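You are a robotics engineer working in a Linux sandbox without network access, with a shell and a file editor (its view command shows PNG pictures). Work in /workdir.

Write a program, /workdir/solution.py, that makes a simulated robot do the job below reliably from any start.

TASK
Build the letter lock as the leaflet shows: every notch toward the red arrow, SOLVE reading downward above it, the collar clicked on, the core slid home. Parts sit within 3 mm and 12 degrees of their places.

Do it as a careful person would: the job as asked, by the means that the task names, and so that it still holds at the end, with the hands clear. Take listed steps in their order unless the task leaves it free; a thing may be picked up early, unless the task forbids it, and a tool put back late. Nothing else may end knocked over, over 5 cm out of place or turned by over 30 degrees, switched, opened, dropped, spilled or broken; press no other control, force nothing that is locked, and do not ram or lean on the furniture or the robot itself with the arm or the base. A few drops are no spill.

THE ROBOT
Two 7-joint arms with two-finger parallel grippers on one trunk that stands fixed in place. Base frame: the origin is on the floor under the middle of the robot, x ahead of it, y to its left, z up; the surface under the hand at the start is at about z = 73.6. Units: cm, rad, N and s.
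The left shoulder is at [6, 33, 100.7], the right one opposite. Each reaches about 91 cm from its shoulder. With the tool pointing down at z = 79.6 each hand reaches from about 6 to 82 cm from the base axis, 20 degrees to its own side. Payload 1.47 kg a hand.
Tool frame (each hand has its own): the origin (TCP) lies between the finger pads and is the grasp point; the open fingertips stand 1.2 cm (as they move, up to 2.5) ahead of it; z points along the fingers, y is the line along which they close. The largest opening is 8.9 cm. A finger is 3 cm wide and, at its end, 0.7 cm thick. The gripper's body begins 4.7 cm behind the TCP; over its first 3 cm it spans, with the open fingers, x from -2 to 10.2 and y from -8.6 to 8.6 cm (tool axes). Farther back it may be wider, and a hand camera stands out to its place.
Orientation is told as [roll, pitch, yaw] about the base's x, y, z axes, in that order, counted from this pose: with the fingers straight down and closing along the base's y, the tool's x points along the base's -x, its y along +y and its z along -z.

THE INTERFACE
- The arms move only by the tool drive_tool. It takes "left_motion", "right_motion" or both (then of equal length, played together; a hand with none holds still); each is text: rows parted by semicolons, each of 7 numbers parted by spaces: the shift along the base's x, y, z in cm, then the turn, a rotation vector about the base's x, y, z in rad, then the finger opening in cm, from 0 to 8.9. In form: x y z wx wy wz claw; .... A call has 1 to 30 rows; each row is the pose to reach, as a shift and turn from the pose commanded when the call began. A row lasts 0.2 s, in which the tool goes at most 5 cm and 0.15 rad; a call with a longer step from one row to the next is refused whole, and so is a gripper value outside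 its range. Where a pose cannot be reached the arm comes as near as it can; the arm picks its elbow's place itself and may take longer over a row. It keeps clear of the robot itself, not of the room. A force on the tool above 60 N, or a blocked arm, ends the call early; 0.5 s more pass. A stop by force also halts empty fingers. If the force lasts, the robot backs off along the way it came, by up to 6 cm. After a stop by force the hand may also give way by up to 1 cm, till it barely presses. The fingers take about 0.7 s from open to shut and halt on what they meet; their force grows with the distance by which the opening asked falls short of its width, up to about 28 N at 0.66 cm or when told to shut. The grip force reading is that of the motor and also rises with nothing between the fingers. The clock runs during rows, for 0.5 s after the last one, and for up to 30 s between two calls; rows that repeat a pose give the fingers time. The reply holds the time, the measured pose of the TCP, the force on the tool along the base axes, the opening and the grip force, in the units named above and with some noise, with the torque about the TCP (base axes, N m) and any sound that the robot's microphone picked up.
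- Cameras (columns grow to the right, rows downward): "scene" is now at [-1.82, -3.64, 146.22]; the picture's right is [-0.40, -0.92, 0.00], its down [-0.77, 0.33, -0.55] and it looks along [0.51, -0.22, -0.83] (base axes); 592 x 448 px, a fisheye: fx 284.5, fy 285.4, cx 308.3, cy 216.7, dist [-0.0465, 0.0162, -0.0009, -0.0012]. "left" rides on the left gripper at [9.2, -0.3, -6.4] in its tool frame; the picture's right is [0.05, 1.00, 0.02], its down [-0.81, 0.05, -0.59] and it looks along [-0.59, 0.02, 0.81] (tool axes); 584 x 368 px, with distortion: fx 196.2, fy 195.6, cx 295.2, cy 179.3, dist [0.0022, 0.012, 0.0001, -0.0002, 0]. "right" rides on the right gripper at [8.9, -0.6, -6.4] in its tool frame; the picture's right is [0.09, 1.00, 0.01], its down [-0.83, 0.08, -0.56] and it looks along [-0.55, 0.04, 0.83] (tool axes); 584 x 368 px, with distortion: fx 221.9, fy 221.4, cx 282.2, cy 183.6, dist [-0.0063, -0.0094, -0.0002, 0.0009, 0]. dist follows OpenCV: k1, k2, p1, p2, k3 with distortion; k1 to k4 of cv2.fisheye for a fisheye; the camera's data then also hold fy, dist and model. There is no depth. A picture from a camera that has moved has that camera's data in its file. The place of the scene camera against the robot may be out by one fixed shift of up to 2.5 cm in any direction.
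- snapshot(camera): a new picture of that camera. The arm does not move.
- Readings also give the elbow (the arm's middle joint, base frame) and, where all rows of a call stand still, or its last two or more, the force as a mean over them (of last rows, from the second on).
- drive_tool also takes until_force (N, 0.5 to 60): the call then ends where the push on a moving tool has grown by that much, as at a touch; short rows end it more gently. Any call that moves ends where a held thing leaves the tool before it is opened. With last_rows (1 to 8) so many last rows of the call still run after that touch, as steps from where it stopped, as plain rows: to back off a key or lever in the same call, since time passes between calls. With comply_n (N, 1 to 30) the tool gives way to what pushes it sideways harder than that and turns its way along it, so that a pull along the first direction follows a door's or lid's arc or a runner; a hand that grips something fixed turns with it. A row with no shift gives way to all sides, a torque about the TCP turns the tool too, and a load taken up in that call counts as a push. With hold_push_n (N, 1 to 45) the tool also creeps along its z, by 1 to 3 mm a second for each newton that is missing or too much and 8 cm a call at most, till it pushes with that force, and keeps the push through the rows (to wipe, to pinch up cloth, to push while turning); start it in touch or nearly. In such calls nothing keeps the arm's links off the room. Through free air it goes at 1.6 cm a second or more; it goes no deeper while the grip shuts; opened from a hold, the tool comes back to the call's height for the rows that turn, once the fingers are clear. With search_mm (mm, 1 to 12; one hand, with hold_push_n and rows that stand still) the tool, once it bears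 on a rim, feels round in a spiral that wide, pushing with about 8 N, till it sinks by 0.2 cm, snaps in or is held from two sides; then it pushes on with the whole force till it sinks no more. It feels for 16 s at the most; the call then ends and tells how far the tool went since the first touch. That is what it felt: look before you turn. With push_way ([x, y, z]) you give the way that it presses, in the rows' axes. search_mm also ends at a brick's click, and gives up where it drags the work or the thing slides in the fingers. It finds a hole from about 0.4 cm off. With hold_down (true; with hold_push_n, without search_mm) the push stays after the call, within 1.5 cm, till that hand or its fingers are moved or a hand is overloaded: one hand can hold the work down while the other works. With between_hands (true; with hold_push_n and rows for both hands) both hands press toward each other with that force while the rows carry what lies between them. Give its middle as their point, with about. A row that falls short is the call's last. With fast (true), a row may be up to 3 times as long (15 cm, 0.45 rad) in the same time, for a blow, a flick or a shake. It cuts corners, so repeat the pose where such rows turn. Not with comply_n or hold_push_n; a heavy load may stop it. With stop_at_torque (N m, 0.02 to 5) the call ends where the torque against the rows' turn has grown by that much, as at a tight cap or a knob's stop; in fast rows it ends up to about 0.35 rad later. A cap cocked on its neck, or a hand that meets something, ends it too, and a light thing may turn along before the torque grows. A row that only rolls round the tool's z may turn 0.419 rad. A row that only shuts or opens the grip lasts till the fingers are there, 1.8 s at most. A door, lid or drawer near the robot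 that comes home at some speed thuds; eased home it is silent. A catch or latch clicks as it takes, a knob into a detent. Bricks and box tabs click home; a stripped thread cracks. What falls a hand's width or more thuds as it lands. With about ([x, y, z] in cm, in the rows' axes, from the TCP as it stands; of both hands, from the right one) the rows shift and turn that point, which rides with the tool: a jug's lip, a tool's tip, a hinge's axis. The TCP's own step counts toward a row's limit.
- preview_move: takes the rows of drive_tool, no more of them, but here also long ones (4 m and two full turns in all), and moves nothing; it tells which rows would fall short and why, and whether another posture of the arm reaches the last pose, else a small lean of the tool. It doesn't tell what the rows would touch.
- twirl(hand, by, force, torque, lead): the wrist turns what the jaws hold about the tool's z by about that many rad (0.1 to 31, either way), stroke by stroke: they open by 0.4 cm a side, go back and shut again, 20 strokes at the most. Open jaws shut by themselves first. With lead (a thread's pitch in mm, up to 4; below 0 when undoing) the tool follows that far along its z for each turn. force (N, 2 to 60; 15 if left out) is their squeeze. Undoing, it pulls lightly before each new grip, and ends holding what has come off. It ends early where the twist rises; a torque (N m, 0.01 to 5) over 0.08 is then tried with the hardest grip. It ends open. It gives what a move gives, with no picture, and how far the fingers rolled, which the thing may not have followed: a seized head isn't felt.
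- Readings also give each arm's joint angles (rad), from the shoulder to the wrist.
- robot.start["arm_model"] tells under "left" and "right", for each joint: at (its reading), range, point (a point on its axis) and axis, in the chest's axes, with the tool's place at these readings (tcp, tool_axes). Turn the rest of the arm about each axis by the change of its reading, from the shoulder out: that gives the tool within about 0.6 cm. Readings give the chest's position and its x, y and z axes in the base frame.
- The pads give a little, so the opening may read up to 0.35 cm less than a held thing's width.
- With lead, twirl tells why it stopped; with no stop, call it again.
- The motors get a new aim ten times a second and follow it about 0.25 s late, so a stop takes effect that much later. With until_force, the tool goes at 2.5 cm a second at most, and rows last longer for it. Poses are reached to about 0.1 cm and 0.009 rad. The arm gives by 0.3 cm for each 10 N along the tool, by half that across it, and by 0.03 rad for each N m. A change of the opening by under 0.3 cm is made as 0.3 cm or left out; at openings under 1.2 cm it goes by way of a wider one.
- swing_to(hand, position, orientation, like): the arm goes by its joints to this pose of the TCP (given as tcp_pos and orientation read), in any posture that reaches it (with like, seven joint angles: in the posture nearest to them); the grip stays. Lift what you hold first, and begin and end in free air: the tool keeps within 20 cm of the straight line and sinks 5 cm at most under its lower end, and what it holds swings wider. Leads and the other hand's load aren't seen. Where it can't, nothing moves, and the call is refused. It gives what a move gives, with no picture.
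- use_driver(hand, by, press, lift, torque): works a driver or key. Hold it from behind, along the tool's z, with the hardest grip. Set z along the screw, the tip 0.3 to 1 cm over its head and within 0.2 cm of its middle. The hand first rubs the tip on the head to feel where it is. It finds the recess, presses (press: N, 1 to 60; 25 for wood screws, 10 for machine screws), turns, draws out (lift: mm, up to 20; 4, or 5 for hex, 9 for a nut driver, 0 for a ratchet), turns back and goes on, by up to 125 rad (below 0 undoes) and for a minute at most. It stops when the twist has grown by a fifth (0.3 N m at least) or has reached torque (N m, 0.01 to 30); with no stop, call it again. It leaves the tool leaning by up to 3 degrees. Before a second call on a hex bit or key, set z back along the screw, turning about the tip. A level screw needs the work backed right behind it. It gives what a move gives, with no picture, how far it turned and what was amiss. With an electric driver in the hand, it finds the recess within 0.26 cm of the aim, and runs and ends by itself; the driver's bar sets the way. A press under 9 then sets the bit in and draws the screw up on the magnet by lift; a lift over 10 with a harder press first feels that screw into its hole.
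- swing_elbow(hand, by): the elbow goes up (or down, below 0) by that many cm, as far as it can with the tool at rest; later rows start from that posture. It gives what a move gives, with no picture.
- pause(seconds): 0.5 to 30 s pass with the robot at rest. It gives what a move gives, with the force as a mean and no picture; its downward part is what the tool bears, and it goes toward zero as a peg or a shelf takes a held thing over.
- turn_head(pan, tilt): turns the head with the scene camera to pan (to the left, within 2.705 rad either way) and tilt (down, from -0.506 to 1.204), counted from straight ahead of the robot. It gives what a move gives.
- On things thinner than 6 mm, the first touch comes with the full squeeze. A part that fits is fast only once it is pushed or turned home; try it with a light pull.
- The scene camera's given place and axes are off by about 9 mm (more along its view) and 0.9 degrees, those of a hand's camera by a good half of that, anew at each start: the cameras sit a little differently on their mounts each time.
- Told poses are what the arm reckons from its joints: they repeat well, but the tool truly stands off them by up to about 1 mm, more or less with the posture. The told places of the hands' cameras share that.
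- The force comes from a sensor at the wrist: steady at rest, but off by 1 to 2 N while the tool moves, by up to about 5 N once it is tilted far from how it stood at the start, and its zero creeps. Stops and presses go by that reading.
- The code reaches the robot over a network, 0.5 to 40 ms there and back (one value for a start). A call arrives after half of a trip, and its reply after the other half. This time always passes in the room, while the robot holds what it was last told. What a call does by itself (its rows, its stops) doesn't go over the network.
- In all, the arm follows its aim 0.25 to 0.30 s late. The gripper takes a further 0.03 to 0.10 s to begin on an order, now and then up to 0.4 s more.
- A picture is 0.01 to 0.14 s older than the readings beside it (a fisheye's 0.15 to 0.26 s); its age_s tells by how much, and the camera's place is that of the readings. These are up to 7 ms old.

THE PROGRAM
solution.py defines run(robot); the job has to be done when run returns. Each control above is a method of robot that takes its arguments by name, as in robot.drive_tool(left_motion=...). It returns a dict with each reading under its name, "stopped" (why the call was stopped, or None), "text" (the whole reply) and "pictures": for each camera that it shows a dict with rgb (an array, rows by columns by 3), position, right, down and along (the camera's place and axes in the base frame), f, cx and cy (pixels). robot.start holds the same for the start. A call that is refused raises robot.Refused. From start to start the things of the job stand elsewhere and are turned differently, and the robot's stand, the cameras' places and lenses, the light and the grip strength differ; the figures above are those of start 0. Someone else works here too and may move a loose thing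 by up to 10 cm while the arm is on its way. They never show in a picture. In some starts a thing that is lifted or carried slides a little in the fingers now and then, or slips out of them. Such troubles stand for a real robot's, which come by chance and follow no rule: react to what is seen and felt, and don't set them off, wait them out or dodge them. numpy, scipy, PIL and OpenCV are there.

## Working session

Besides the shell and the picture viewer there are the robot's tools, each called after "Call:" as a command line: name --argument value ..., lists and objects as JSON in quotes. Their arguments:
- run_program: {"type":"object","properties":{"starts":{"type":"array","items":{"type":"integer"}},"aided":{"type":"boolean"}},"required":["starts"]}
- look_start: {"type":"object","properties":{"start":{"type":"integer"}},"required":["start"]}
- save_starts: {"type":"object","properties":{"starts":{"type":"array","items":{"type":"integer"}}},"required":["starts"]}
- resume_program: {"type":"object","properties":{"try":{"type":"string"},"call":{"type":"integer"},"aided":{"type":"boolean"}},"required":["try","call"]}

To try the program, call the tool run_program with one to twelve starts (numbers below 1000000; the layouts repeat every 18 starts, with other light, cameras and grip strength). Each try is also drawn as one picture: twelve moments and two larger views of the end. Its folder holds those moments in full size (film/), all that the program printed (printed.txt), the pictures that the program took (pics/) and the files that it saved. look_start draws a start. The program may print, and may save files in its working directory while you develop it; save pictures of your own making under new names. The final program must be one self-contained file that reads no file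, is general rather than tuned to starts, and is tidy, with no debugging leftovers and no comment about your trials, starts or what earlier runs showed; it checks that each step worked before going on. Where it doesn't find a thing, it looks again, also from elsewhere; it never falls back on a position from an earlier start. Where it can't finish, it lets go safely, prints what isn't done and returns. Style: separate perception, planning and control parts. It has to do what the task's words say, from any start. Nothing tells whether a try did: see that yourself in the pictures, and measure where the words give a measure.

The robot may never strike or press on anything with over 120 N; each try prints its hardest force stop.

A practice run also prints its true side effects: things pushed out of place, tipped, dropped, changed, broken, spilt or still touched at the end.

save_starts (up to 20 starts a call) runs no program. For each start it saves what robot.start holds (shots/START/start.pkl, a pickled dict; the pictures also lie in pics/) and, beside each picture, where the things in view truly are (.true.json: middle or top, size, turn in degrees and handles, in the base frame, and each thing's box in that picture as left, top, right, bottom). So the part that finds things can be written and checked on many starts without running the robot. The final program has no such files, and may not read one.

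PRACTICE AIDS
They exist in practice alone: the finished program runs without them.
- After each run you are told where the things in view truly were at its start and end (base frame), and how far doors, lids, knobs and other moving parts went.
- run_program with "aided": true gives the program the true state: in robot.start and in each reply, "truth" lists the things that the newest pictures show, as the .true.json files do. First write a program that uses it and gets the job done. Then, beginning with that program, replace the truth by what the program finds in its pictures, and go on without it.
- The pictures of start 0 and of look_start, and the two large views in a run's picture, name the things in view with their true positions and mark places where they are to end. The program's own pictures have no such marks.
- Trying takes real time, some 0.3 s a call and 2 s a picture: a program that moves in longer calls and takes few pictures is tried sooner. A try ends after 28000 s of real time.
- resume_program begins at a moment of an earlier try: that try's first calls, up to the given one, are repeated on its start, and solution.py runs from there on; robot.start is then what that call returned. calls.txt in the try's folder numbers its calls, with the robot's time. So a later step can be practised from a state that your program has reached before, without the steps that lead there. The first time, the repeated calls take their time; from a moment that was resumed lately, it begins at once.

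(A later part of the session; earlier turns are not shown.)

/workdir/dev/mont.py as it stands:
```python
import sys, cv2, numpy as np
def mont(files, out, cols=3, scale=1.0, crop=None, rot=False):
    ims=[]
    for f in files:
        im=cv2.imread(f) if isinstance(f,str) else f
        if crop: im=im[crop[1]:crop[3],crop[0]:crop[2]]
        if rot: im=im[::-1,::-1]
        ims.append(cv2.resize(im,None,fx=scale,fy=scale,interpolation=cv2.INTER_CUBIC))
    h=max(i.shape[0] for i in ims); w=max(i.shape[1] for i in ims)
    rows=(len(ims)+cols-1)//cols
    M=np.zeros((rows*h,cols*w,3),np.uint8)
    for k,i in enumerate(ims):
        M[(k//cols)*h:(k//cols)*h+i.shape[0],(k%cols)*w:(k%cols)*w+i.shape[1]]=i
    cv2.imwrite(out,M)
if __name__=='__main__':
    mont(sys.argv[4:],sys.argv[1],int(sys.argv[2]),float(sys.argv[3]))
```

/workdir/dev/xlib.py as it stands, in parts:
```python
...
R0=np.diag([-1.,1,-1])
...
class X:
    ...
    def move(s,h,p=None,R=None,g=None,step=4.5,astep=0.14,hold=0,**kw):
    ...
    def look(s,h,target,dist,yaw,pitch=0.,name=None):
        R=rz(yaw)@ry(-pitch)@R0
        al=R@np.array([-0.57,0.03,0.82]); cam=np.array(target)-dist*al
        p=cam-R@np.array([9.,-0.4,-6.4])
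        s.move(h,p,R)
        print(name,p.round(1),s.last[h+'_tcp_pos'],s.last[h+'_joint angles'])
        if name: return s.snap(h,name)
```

Call:
run_program --starts '[0]' --aided true

```text
start 0: the program ran to its end; ended at 7 s after 6 calls; force stops 0; side effects: none; picture: runs/003_start0/film.png
truly, at the start (base frame, cm): lock stand middle [43.2, -21.5, 82.1], turned 170.0 degrees; spacer ring middle [36.8, 12.6, 75.0], turned 93.0 degrees; brass tumbler middle [46.2, 26.8, 75.1], turned 75.0 degrees; letter ring middle [37.0, -37.5, 75.6], turned 137.0 degrees; spacer ring middle [45.8, 13.5, 75.4], turned 126.0 degrees; brass tumbler middle [42.8, 22.0, 75.6], turned -101.0 degrees; letter ring middle [39.4, -53.3, 75.6], turned 53.0 degrees; spacer ring middle [26.5, -49.9, 75.4], turned 115.0 degrees; brass tumbler middle [54.0, 12.4, 75.6], turned 162.0 degrees; letter ring middle [39.2, -44.4, 75.6], turned 162.0 degrees; spacer ring middle [54.7, -1.6, 75.4], turned 174.0 degrees; brass tumbler middle [39.5, -0.2, 75.6], turned 8.0 degrees; letter ring middle [46.7, -46.1, 75.6], turned -84.0 degrees; spacer ring middle [64.5, 8.4, 75.4], turned -164.0 degrees; brass tumbler middle [70.0, 18.0, 75.6], turned -96.0 degrees; letter ring middle [52.5, -38.6, 75.6], turned -73.0 degrees
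truly, at the end (base frame, cm): lock stand middle [43.2, -21.5, 82.1], turned 170.0 degrees; spacer ring middle [36.8, 12.6, 75.0], turned 93.0 degrees; brass tumbler middle [46.2, 26.8, 75.1], turned 75.0 degrees; letter ring middle [37.0, -37.5, 75.6], turned 137.0 degrees; spacer ring middle [45.8, 13.5, 75.4], turned 126.0 degrees; brass tumbler middle [42.8, 22.0, 75.6], turned -101.0 degrees; letter ring middle [39.4, -53.3, 75.6], turned 53.0 degrees; spacer ring middle [26.5, -49.9, 75.4], turned 115.0 degrees; brass tumbler middle [54.0, 12.4, 75.6], turned 162.0 degrees; letter ring middle [39.2, -44.4, 75.6], turned 162.0 degrees; spacer ring middle [54.7, -1.6, 75.4], turned 174.0 degrees; brass tumbler middle [39.5, -0.2, 75.6], turned 8.0 degrees; letter ring middle [46.7, -46.1, 75.6], turned -84.0 degrees; spacer ring middle [64.5, 8.4, 75.4], turned -164.0 degrees; brass tumbler middle [70.0, 18.0, 75.6], turned -96.0 degrees; letter ring middle [52.5, -38.6, 75.6], turned -73.0 degrees
.0 rad; no clear posture reaches the last pose from here)', 'right hand would fall short': 'row 1 (row 1: joint 7 at its end (1 is at the shoulder); short by 27.2 cm and 0.0 rad; no clear posture reaches the last pose from here)', 'truth': [{'name': 'lock stand', 'centre': [43.2, -21.5, 82.1], 'size': [12.6, 11.6, 14.3], 'yaw': 170.0, 'tilt': 0, 'foot_top_z': [75.0, 89.3]}, {'name': 'spacer ring', 'centre': [36.8, 12.6, 75.0], 'size': [5.2, 5.2, 0.8], 'yaw': 93.0, 'tilt': 24, 'foot_top_z': [73.3, 76.7]}, {'name': 'brass tumbler', 'centre': [46.2, 26.8, 75.1], 'size': [5.1, 4.5, 1.2], 'yaw': 75.0, 'tilt': 22, 'foot_top_z': [73.6, 76.6]}, {'name': 'letter ring', 'centre': [37.0, -37.5, 75.6], 'size': [6.4, 5.5, 1.1], 'yaw': 137.0, 'tilt': 0, 'foot_top_z': [75.0, 76.1]},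 {'name': 'spacer ring', 'centre': [45.8, 13.5, 75.4], 'size': [5.2, 5.2, 0.8], 'yaw': 126.0, 'tilt': 0, 'foot_top_z': [75.0, 75.8]}, {'name': 'brass tumbler', 'centre': [42.8, 22.0, 75.6], 'size': [5.1, 4.5, 1.2], 'yaw': -101.0, 'tilt': 0, 'foot_top_z': [75.0, 76.2]}, {'name': 'letter ring', 'centre': [39.4, -53.3, 75.6], 'size': [6.4, 5.5, 1.1], 'yaw': 53.0, 'tilt': 0, 'foot_top_z': [75.0, 76.1]}, {'name': 'spacer ring', 'centre': [26.5, -49.9, 75.4], 'size': [5.2, 5.2, 0.8], 'yaw': 115.0, 'tilt': 0, 'foot_top_z': [75.0, 75.8]}, {'name': 'brass tumbler', 'centre': [54.0, 12.4, 75.6], 'size': [5.1, 4.5, 1.2], 'yaw': 162.0, 'tilt': 0, 'foot_top_z': [75.0, 76.2]}, {'name': 'letter ring', 'centre': [39.2, -44.4, 75.6], 'size': [6.4, 5.5, 1.1], 'yaw': 162.0, 'tilt': 0, 'foot_top_z': [75.0, 76.1]}, {'name': 'spacer ring', 'centre': [54.7, -1.6, 75.4], 'size': [5.2, 5.2, 0.8], 'yaw': 174.0, 'tilt': 0, 'foot_top_z': [75.0, 75.8]}, {'name': 'brass tumbler', 'centre': [39.5, -0.2, 75.6], 'size': [5.1, 4.5, 1.2], 'yaw': 8.0, 'tilt': 0, 'foot_top_z': [75.0, 76.2]}, {'name': 'letter ring', 'centre': [46.7, -46.1, 75.6], 'size': [6.4, 5.5, 1.1], 'yaw': -84.0, 'tilt': 0, 'foot_top_z': [75.0, 76.1]}, {'name': 'spacer ring', 'centre': [64.5, 8.4, 75.4], 'size': [5.2, 5.2, 0.8], 'yaw': -164.0, 'tilt': 0, 'foot_top_z': [75.0, 75.8]}, {'name': 'brass tumbler', 'centre': [70.0, 18.0, 75.6], 'size': [5.1, 4.5, 1.2], 'yaw': -96.0, 'tilt': 0, 'foot_top_z': [75.0, 76.2]}, {'name': 'letter ring', 'centre': [52.5, -38.6, 75.6], 'size': [6.4, 5.5, 1.1], 'yaw': -73.0, 'tilt': 0, 'foot_top_z': [75.0, 76.1]}], 'pictures': {}}
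leaf0 [56.4 -6.8 99.3] [56.39, -6.77, 99.27] [1.157, 0.171, -0.574, 1.904, -0.44, 0.888, -1.843]
```

```bash
cd /workdir && ls -R runs/003_start0; cut -c1-900 runs/003_start0/printed.txt; cat runs/003_start0/calls.txt | cut -c1-300; python3 dev/mont.py pics/a.png 1 3 runs/003_start0/x_leaf0.png
```

```text
runs/003_start0:
calls.txt
film
film.png
pics
printed.txt
solution.py
x_leaf0.pkl
x_leaf0.png
x_scene.pkl
x_scene.png

runs/003_start0/film:
00_0s.png
01_0s.png
02_0s.png
03_4s.png
04_4s.png
05_4s.png
06_4s.png
07_4s.png
08_4s.png
09_7s.png
10_7s.png
11_7s.png

runs/003_start0/pics:
000_left.json
000_left.png
000_right.json
000_right.png
000_scene.json
000_scene.png
003_scene.json
003_scene.png
006_right.json
006_right.png
['Refused', 'start']
1.7169132232666016 time_s: 3.0
left_tcp_pos: [35.08, 34.93, 110.0]
left_orientation: [0.0, 0.0, 0.0]
left_wrist_force: [-0.1, -0.1, 0.3]
left_wrist_torque: [0.01, -0.01, 0.0]
left_finger_gap: 8.88
left_gripper_force: 0.1
left_joint angles: [0.428, -0.672, -0.323, 2.206, -0.199, 1.581, -2.972]
left_elbow: [-6.28, 40.51, 126.68]
right_tcp_pos: [34.9, -30.42, 110.38]
right_orientation: [0.0, 0.0, 0.002]
right_wrist_force: [0.0, 0.2, 0.0]
right_wrist_torque: [-0.03, -0.01, -0.01]
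right_finger_gap: 8.88
right_gripper_force: 0.1
right_joint angles: [1.059, -0.827, -0.574, 2.176, -0.414, 1.695, -2.55]
right_elbow: [-0.6, -50.62, 123.8]
left joints allow a turn about the tool's z of: [1.396, -6.283]
chest position: [-0.01, -0.0, 100.72]
chest axes: [[1.0, 0.0, 0.0], [0.0, 1.0, 0.0], [0.0, 0.0, 1.0]]
head pan, tilt: [-0.41, 0.986] ['stopped', 'text', 'time_s', 'left_tcp_pos', 'left_orientation', 'left_wrist_force', 'left_wrist_torque', 'left_finger_gap', 'left_gripper_force', 'left_joint angles', 'left_elbow', 'right_tcp_pos', 'right_orientation', 'right_wrist_force', 'right_wrist_torque', 'right_finger_gap', 'right_gripper_force', 'right_joint angles', 'right_elbow', "left joints allow a turn about the tool's z of", 'chest position', 'chest axes', 'head pan, tilt', 'truth', 'pictures'] []
[{'name': 'lock stand', 'centre': [43.2, -21.5, 82.1], 'size': [12.6, 11.6, 14.3], 'yaw': 170.0, 'tilt': 0, 'foot_top_z': [75.0, 89.3]}, {'name': 'spacer ring', 'centre': [36.8, 12.6, 75.0], 'size': [5.2, 5.2, 0.8], 'yaw': 93.0, 'tilt': 24, 'foot_top_z': [73.3, 76.7]}, {'name': 'brass tumbler', 'centre': [46.2, 26.8, 75.1], 'size': [5.1, 4.5, 1.2], 'yaw': 75.0, 'tilt': 22, 'foot_top_z': [73.6, 76.6]}, {'name': 'letter ring', 'centre': [37.0, -37.5, 75.6], 'size': [6.4, 5.5, 1.1], 'yaw': 137.0, 'tilt': 0, 'foot_top_z': [75.0, 76.1]}, {'name': 'spacer ring', 'centre': [45.8, 13.5, 75.4], 'size': [5.2, 5.2, 0.8], 'yaw': 126.0, 'tilt': 0, 'foot_top_z': [75.0, 75.8]}, {'name': 'brass tumbler', 'centre': [42.8, 22.0, 75.6], 'size': [5.1, 4.5, 1.2], 'yaw': -101.0, 'tilt': 0, 'foot_top_z': [75.0, 76.2]}, {'name': 'letter ring', 'centre': [39.4, -53.3, 75.6], 'size': [6.4, 5.5, 1.1], 'yaw': 53.0,
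{'stopped': None, 'text': 'right hand would fall short: row 1 (row 1: joint 7 at its end (1 is at the shoulder); short by 27.2 cm and 0.0 rad; no clear posture reaches the last pose from here)', 'right hand would fall short': 'row 1 (row 1: joint 7 at its end (1 is at the shoulder); short by 27.2 cm and 0.0 rad; no clear posture reaches the last pose from here)', 'truth': [{'name': 'lock stand', 'centre': [43.2, -21.5, 82.1], 'size': [12.6, 11.6, 14.3], 'yaw': 170.0, 'tilt': 0, 'foot_top_z': [75.0, 89.3]}, {'name': 'spacer ring', 'centre': [36.8, 12.6, 75.0], 'size': [5.2, 5.2, 0.8], 'yaw': 93.0, 'tilt': 24, 'foot_top_z': [73.3, 76.7]}, {'name': 'brass tumbler', 'centre': [46.2, 26.8, 75.1], 'size': [5.1, 4.5, 1.2], 'yaw': 75.0, 'tilt': 22, 'foot_top_z': [73.6, 76.6]}, {'name': 'letter ring', 'centre': [37.0, -37.5, 75.6], 'size': [6.4, 5.5, 1.1], 'yaw': 137.0, 'tilt': 0, 'foot_top_z': [
leaf0 [56.4 -6.8 99.3] [56.39, -6.77, 99.27] [1.157, 0.171, -0.574, 1.904, -0.44, 0.888, -1.843]
1 3.0 s drive_tool
2 4.3 s drive_tool
3 4.4 s snapshot
4 4.4 s preview_move
5 7.2 s drive_tool
6 7.2 s snapshot
```

View /workdir/pics/a.png

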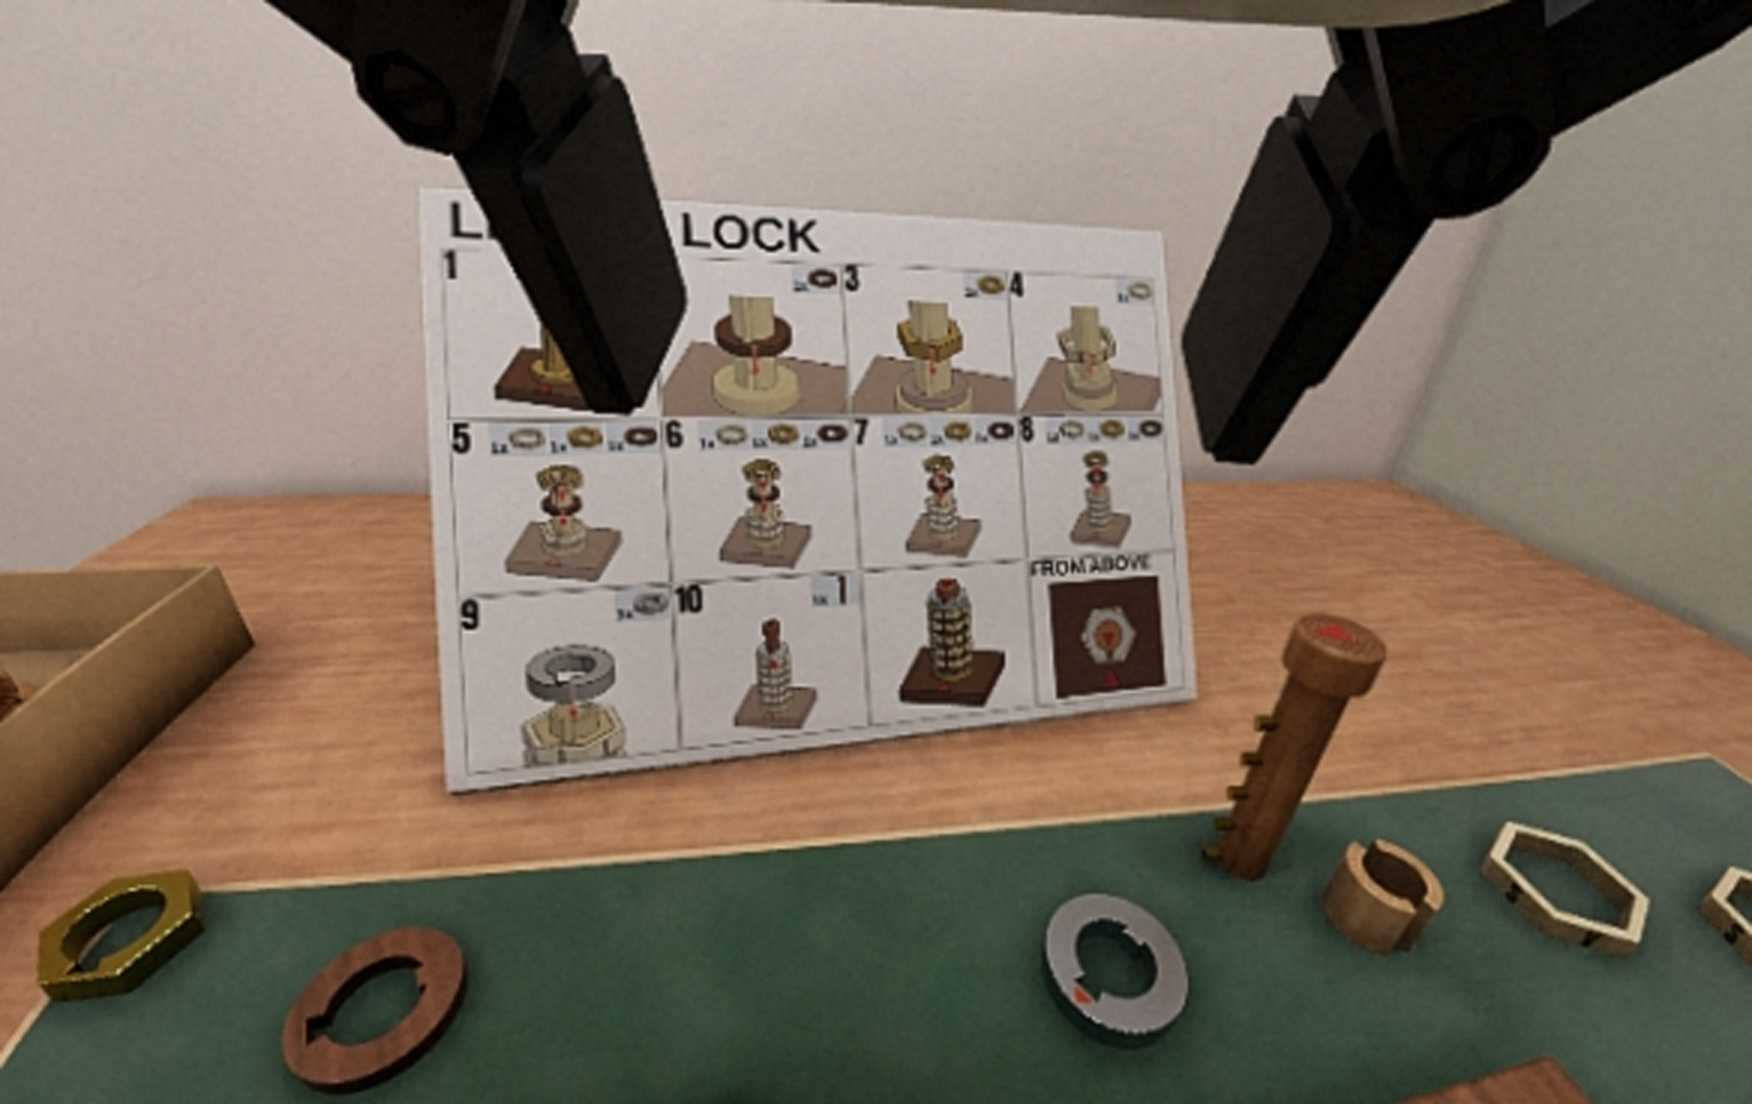

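```bash
cd /workdir && cat dev/xlib.py > solution.py; cat >> solution.py <<'E'
def run(robot):
    x=X(robot)
    r=x.move('left',[35,45,110])
    x.look('right',[75,-15,85],35,-0.45,0.5)
    x.look('right',[73,-22,80],19,-0.17,0.35,'leaf1')
    x.look('right',[76,-3,80],19,-0.17,0.35,'leaf2')
    x.look('right',[79,-3,92],19,-0.17,0.45,'leaf3')
    x.look('right',[76,-22,92],19,-0.17,0.45,'leaf4')
    x.move('right',[50,-20,100],R0)
    x.look('right',[43.2,-21.5,89.3],15,0,0,'post0')
    x.look('right',[43.2,-21.5,89.3],15,0,-0.6,'post1')
    x.look('right',[43.2,-21.5,89.3],15,-1.57,0,'post2')
    x.look('right',[43.2,-21.5,82],25,-1.57,0.3,'post3')
    x.look('right',[43.2,-21.5,89.3],15,-1.57,0)
    x.look('right',[43.2,-21.5,89.3],15,0,0)
    x.look('right',[43.2,-21.5,89.3],15,1.3,0,'post4')
    x.look('right',[43.2,-21.5,82],25,1.3,0.3,'post5')
    x.move('right',[40,-40,100],R0)
    x.look('right',[39.2,-44.4,75.6],16,0,0,'ring0')
    x.look('right',[39.2,-44.4,75.6],16,0,0.3,'ring1')
    x.look('right',[39.2,-44.4,75.6],16,-1.3,0.3,'ring2')
    x.look('right',[39.2,-44.4,75.6],16,-2.6,0.3,'ring3')
    x.look('right',[39.2,-44.4,75.6],16,-1.3,0.)
    x.move('right',[35,-45,110],R0)
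    x.look('left',[54.7,-1.6,75.4],15,0,-0.3,'sp0')
    x.look('left',[54,12.4,75.6],15,0,-0.3,'tu0')
    x.look('left',[46.2,26.8,75.1],16,0,0,'tu1')
    x.look('left',[36.8,12.6,75.],16,0,0,'sp1')
    x.move('left',[55,0,100],R0)
    x.look('left',[58,-16.5,75.6],17,-1.4,0,'co0')
    x.move('left',[55,-10,105])
    x.look('left',[61,-24,88],17,-1.4,0,'core0')
E
```

```text
(no output)
```

Call:
run_program --starts '[0]' --aided true

```text
start 0: the program ran to its end; ended at 62 s after 50 calls; force stops 0; side effects: none; picture: runs/004_start0/film.png
truly, at the start (base frame, cm): lock stand middle [43.2, -21.5, 82.1], turned 170.0 degrees; spacer ring middle [36.8, 12.6, 75.0], turned 93.0 degrees; brass tumbler middle [46.2, 26.8, 75.1], turned 75.0 degrees; letter ring middle [37.0, -37.5, 75.6], turned 137.0 degrees; spacer ring middle [45.8, 13.5, 75.4], turned 126.0 degrees; brass tumbler middle [42.8, 22.0, 75.6], turned -101.0 degrees; letter ring middle [39.4, -53.3, 75.6], turned 53.0 degrees; spacer ring middle [26.5, -49.9, 75.4], turned 115.0 degrees; brass tumbler middle [54.0, 12.4, 75.6], turned 162.0 degrees; letter ring middle [39.2, -44.4, 75.6], turned 162.0 degrees; spacer ring middle [54.7, -1.6, 75.4], turned 174.0 degrees; brass tumbler middle [39.5, -0.2, 75.6], turned 8.0 degrees; letter ring middle [46.7, -46.1, 75.6], turned -84.0 degrees; spacer ring middle [64.5, 8.4, 75.4], turned -164.0 degrees; brass tumbler middle [70.0, 18.0, 75.6], turned -96.0 degrees; letter ring middle [52.5, -38.6, 75.6], turned -73.0 degrees
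truly, at the end (base frame, cm): lock stand middle [43.2, -21.5, 82.1], turned 170.0 degrees; spacer ring middle [36.8, 12.6, 75.0], turned 93.0 degrees; brass tumbler middle [46.2, 26.8, 75.1], turned 75.0 degrees; letter ring middle [37.0, -37.5, 75.6], turned 137.0 degrees; spacer ring middle [45.8, 13.5, 75.4], turned 126.0 degrees; brass tumbler middle [42.8, 22.0, 75.6], turned -101.0 degrees; letter ring middle [39.4, -53.3, 75.6], turned 53.0 degrees; spacer ring middle [26.5, -49.9, 75.4], turned 115.0 degrees; brass tumbler middle [54.0, 12.4, 75.6], turned 162.0 degrees; letter ring middle [39.2, -44.4, 75.6], turned 162.0 degrees; spacer ring middle [54.7, -1.6, 75.4], turned 174.0 degrees; brass tumbler middle [39.5, -0.2, 75.6], turned 8.0 degrees; letter ring middle [46.7, -46.1, 75.6], turned -84.0 degrees; spacer ring middle [64.5, 8.4, 75.4], turned -164.0 degrees; brass tumbler middle [70.0, 18.0, 75.6], turned -96.0 degrees; letter ring middle [52.5, -38.6, 75.6], turned -73.0 degrees
None [56.4 -6.8 99.3] [56.42, -6.73, 99.26] [1.134, 0.166, -0.55, 1.909, -0.449, 0.881, -1.838]
leaf1 [ 68.2 -21.3  88. ] [68.15, -21.16, 88.0] [0.585, 0.466, -0.407, 1.84, 0.08, 0.546, -2.787]
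leaf2 [71.2 -2.3 88. ] [71.21, -2.18, 88.14] [0.742, 0.798, -0.37, 1.283, 0.058, 0.822, -2.489]
leaf3 [73.4 -2.2 99.5] [73.43, -2.18, 99.41] [0.747, 0.754, -0.426, 1.08, 0.028, 0.984, -2.498]
leaf4 [ 70.4 -21.2  99.5] [70.36, -21.1, 99.52] [0.642, 0.36, -0.483, 1.7, 0.002, 0.7, -2.749]
post0 [ 43.7 -21.6  95.2] [43.68, -21.56, 95.15] [0.74, -0.26, -0.419, 2.335, -0.119, 1.045, -2.745]
post1 [ 46.9 -21.6  93.9] [46.92, -21.51, 93.95] [0.55, 0.394, -0.415, 1.641, 0.223, 1.738, -3.056]
post2 [ 43.2 -22.   95.2] [43.16, -21.96, 95.27] [0.606, -0.269, -0.297, 2.351, -0.093, 1.049, -1.206]
post3 [ 42.8 -12.3  93.9] [42.86, -12.31, 93.93] [0.712, 0.005, -0.075, 2.105, -0.257, 1.222, -0.826]
None [ 43.2 -22.   95.2] [43.2, -21.93, 95.15] [0.634, -0.272, -0.323, 2.354, -0.101, 1.044, -1.199]
None [ 43.7 -21.6  95.2] [43.65, -21.55, 95.18] [0.815, -0.269, -0.489, 2.334, -0.141, 1.051, -2.726]
post4 [ 43.4 -21.1  95.2] [43.38, -20.97, 95.09] [2.429, -1.941, -0.789, 2.187, -1.443, 2.403, -3.058]
post5 [ 41.1 -30.4  93.9] [43.01, -22.02, 95.11] [2.456, -2.019, -0.719, 2.218, -1.471, 2.471, -3.061]
ring0 [ 39.1 -44.5  82.3] [40.98, -36.11, 83.49] [1.714, -1.672, -1.316, 2.262, -1.267, 2.007, -2.227]
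ring1 [ 37.1 -44.5  82. ] [38.99, -35.99, 83.13] [1.421, -1.688, -1.314, 2.606, -1.433, 1.784, -2.253]
ring2 [ 38.6 -42.4  82. ] [40.54, -34.02, 83.14] [1.534, -1.562, -1.335, 2.541, -1.393, 1.716, -0.887]
ring3 [ 41.  -43.2  82. ] [42.86, -34.85, 83.16] [1.576, -1.457, -1.377, 2.435, -1.337, 1.641, 0.351]
None [ 39.1 -44.3  82.3] [41.02, -35.89, 83.47] [1.408, -1.66, -1.377, 2.428, -1.239, 1.646, -1.107]
sp0 [56.9 -1.6 80.9] [56.9, -1.68, 80.95] [0.775, 0.953, -0.412, 1.1, 0.469, 1.442, -2.798]
tu0 [56.2 12.4 81.1] [56.13, 12.35, 81.07] [0.749, 0.709, -0.52, 1.559, 0.433, 1.281, -3.049]
tu1 [46.1 26.7 81.8] [46.09, 26.74, 81.91] [0.759, 0.052, -0.602, 2.471, 0.059, 0.623, -3.035]
sp1 [36.7 12.5 81.7] [36.74, 12.57, 81.7] [0.942, -0.061, -0.361, 2.599, -0.035, 0.6, -2.532]
co0 [ 57.8 -15.8  83.1] [57.29, -11.92, 87.17] [0.175, 1.358, 1.552, 0.962, -1.381, 1.674, -3.056]
core0 [ 60.8 -23.3  95.5] [55.67, -8.53, 100.02] [0.183, 1.332, 1.979, 0.918, -1.618, 2.033, -3.054]
```

```bash
cd /workdir && R=runs/004_start0; python3 dev/mont.py pics/a.png 2 1.7 $R/x_leaf{3,4,2,1}.png; python3 dev/mont.py pics/b.png 2 1.7 $R/x_post{0,1,2,3,4}.png;  python3 dev/mont.py pics/c.png 2 1.7 $R/x_ring{0,1,2,3}.png; python3 dev/mont.py pics/d.png 2 1.7 $R/x_{sp0,tu0,tu1,sp1,co0,core0}.png
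```

```text
(no output)
```

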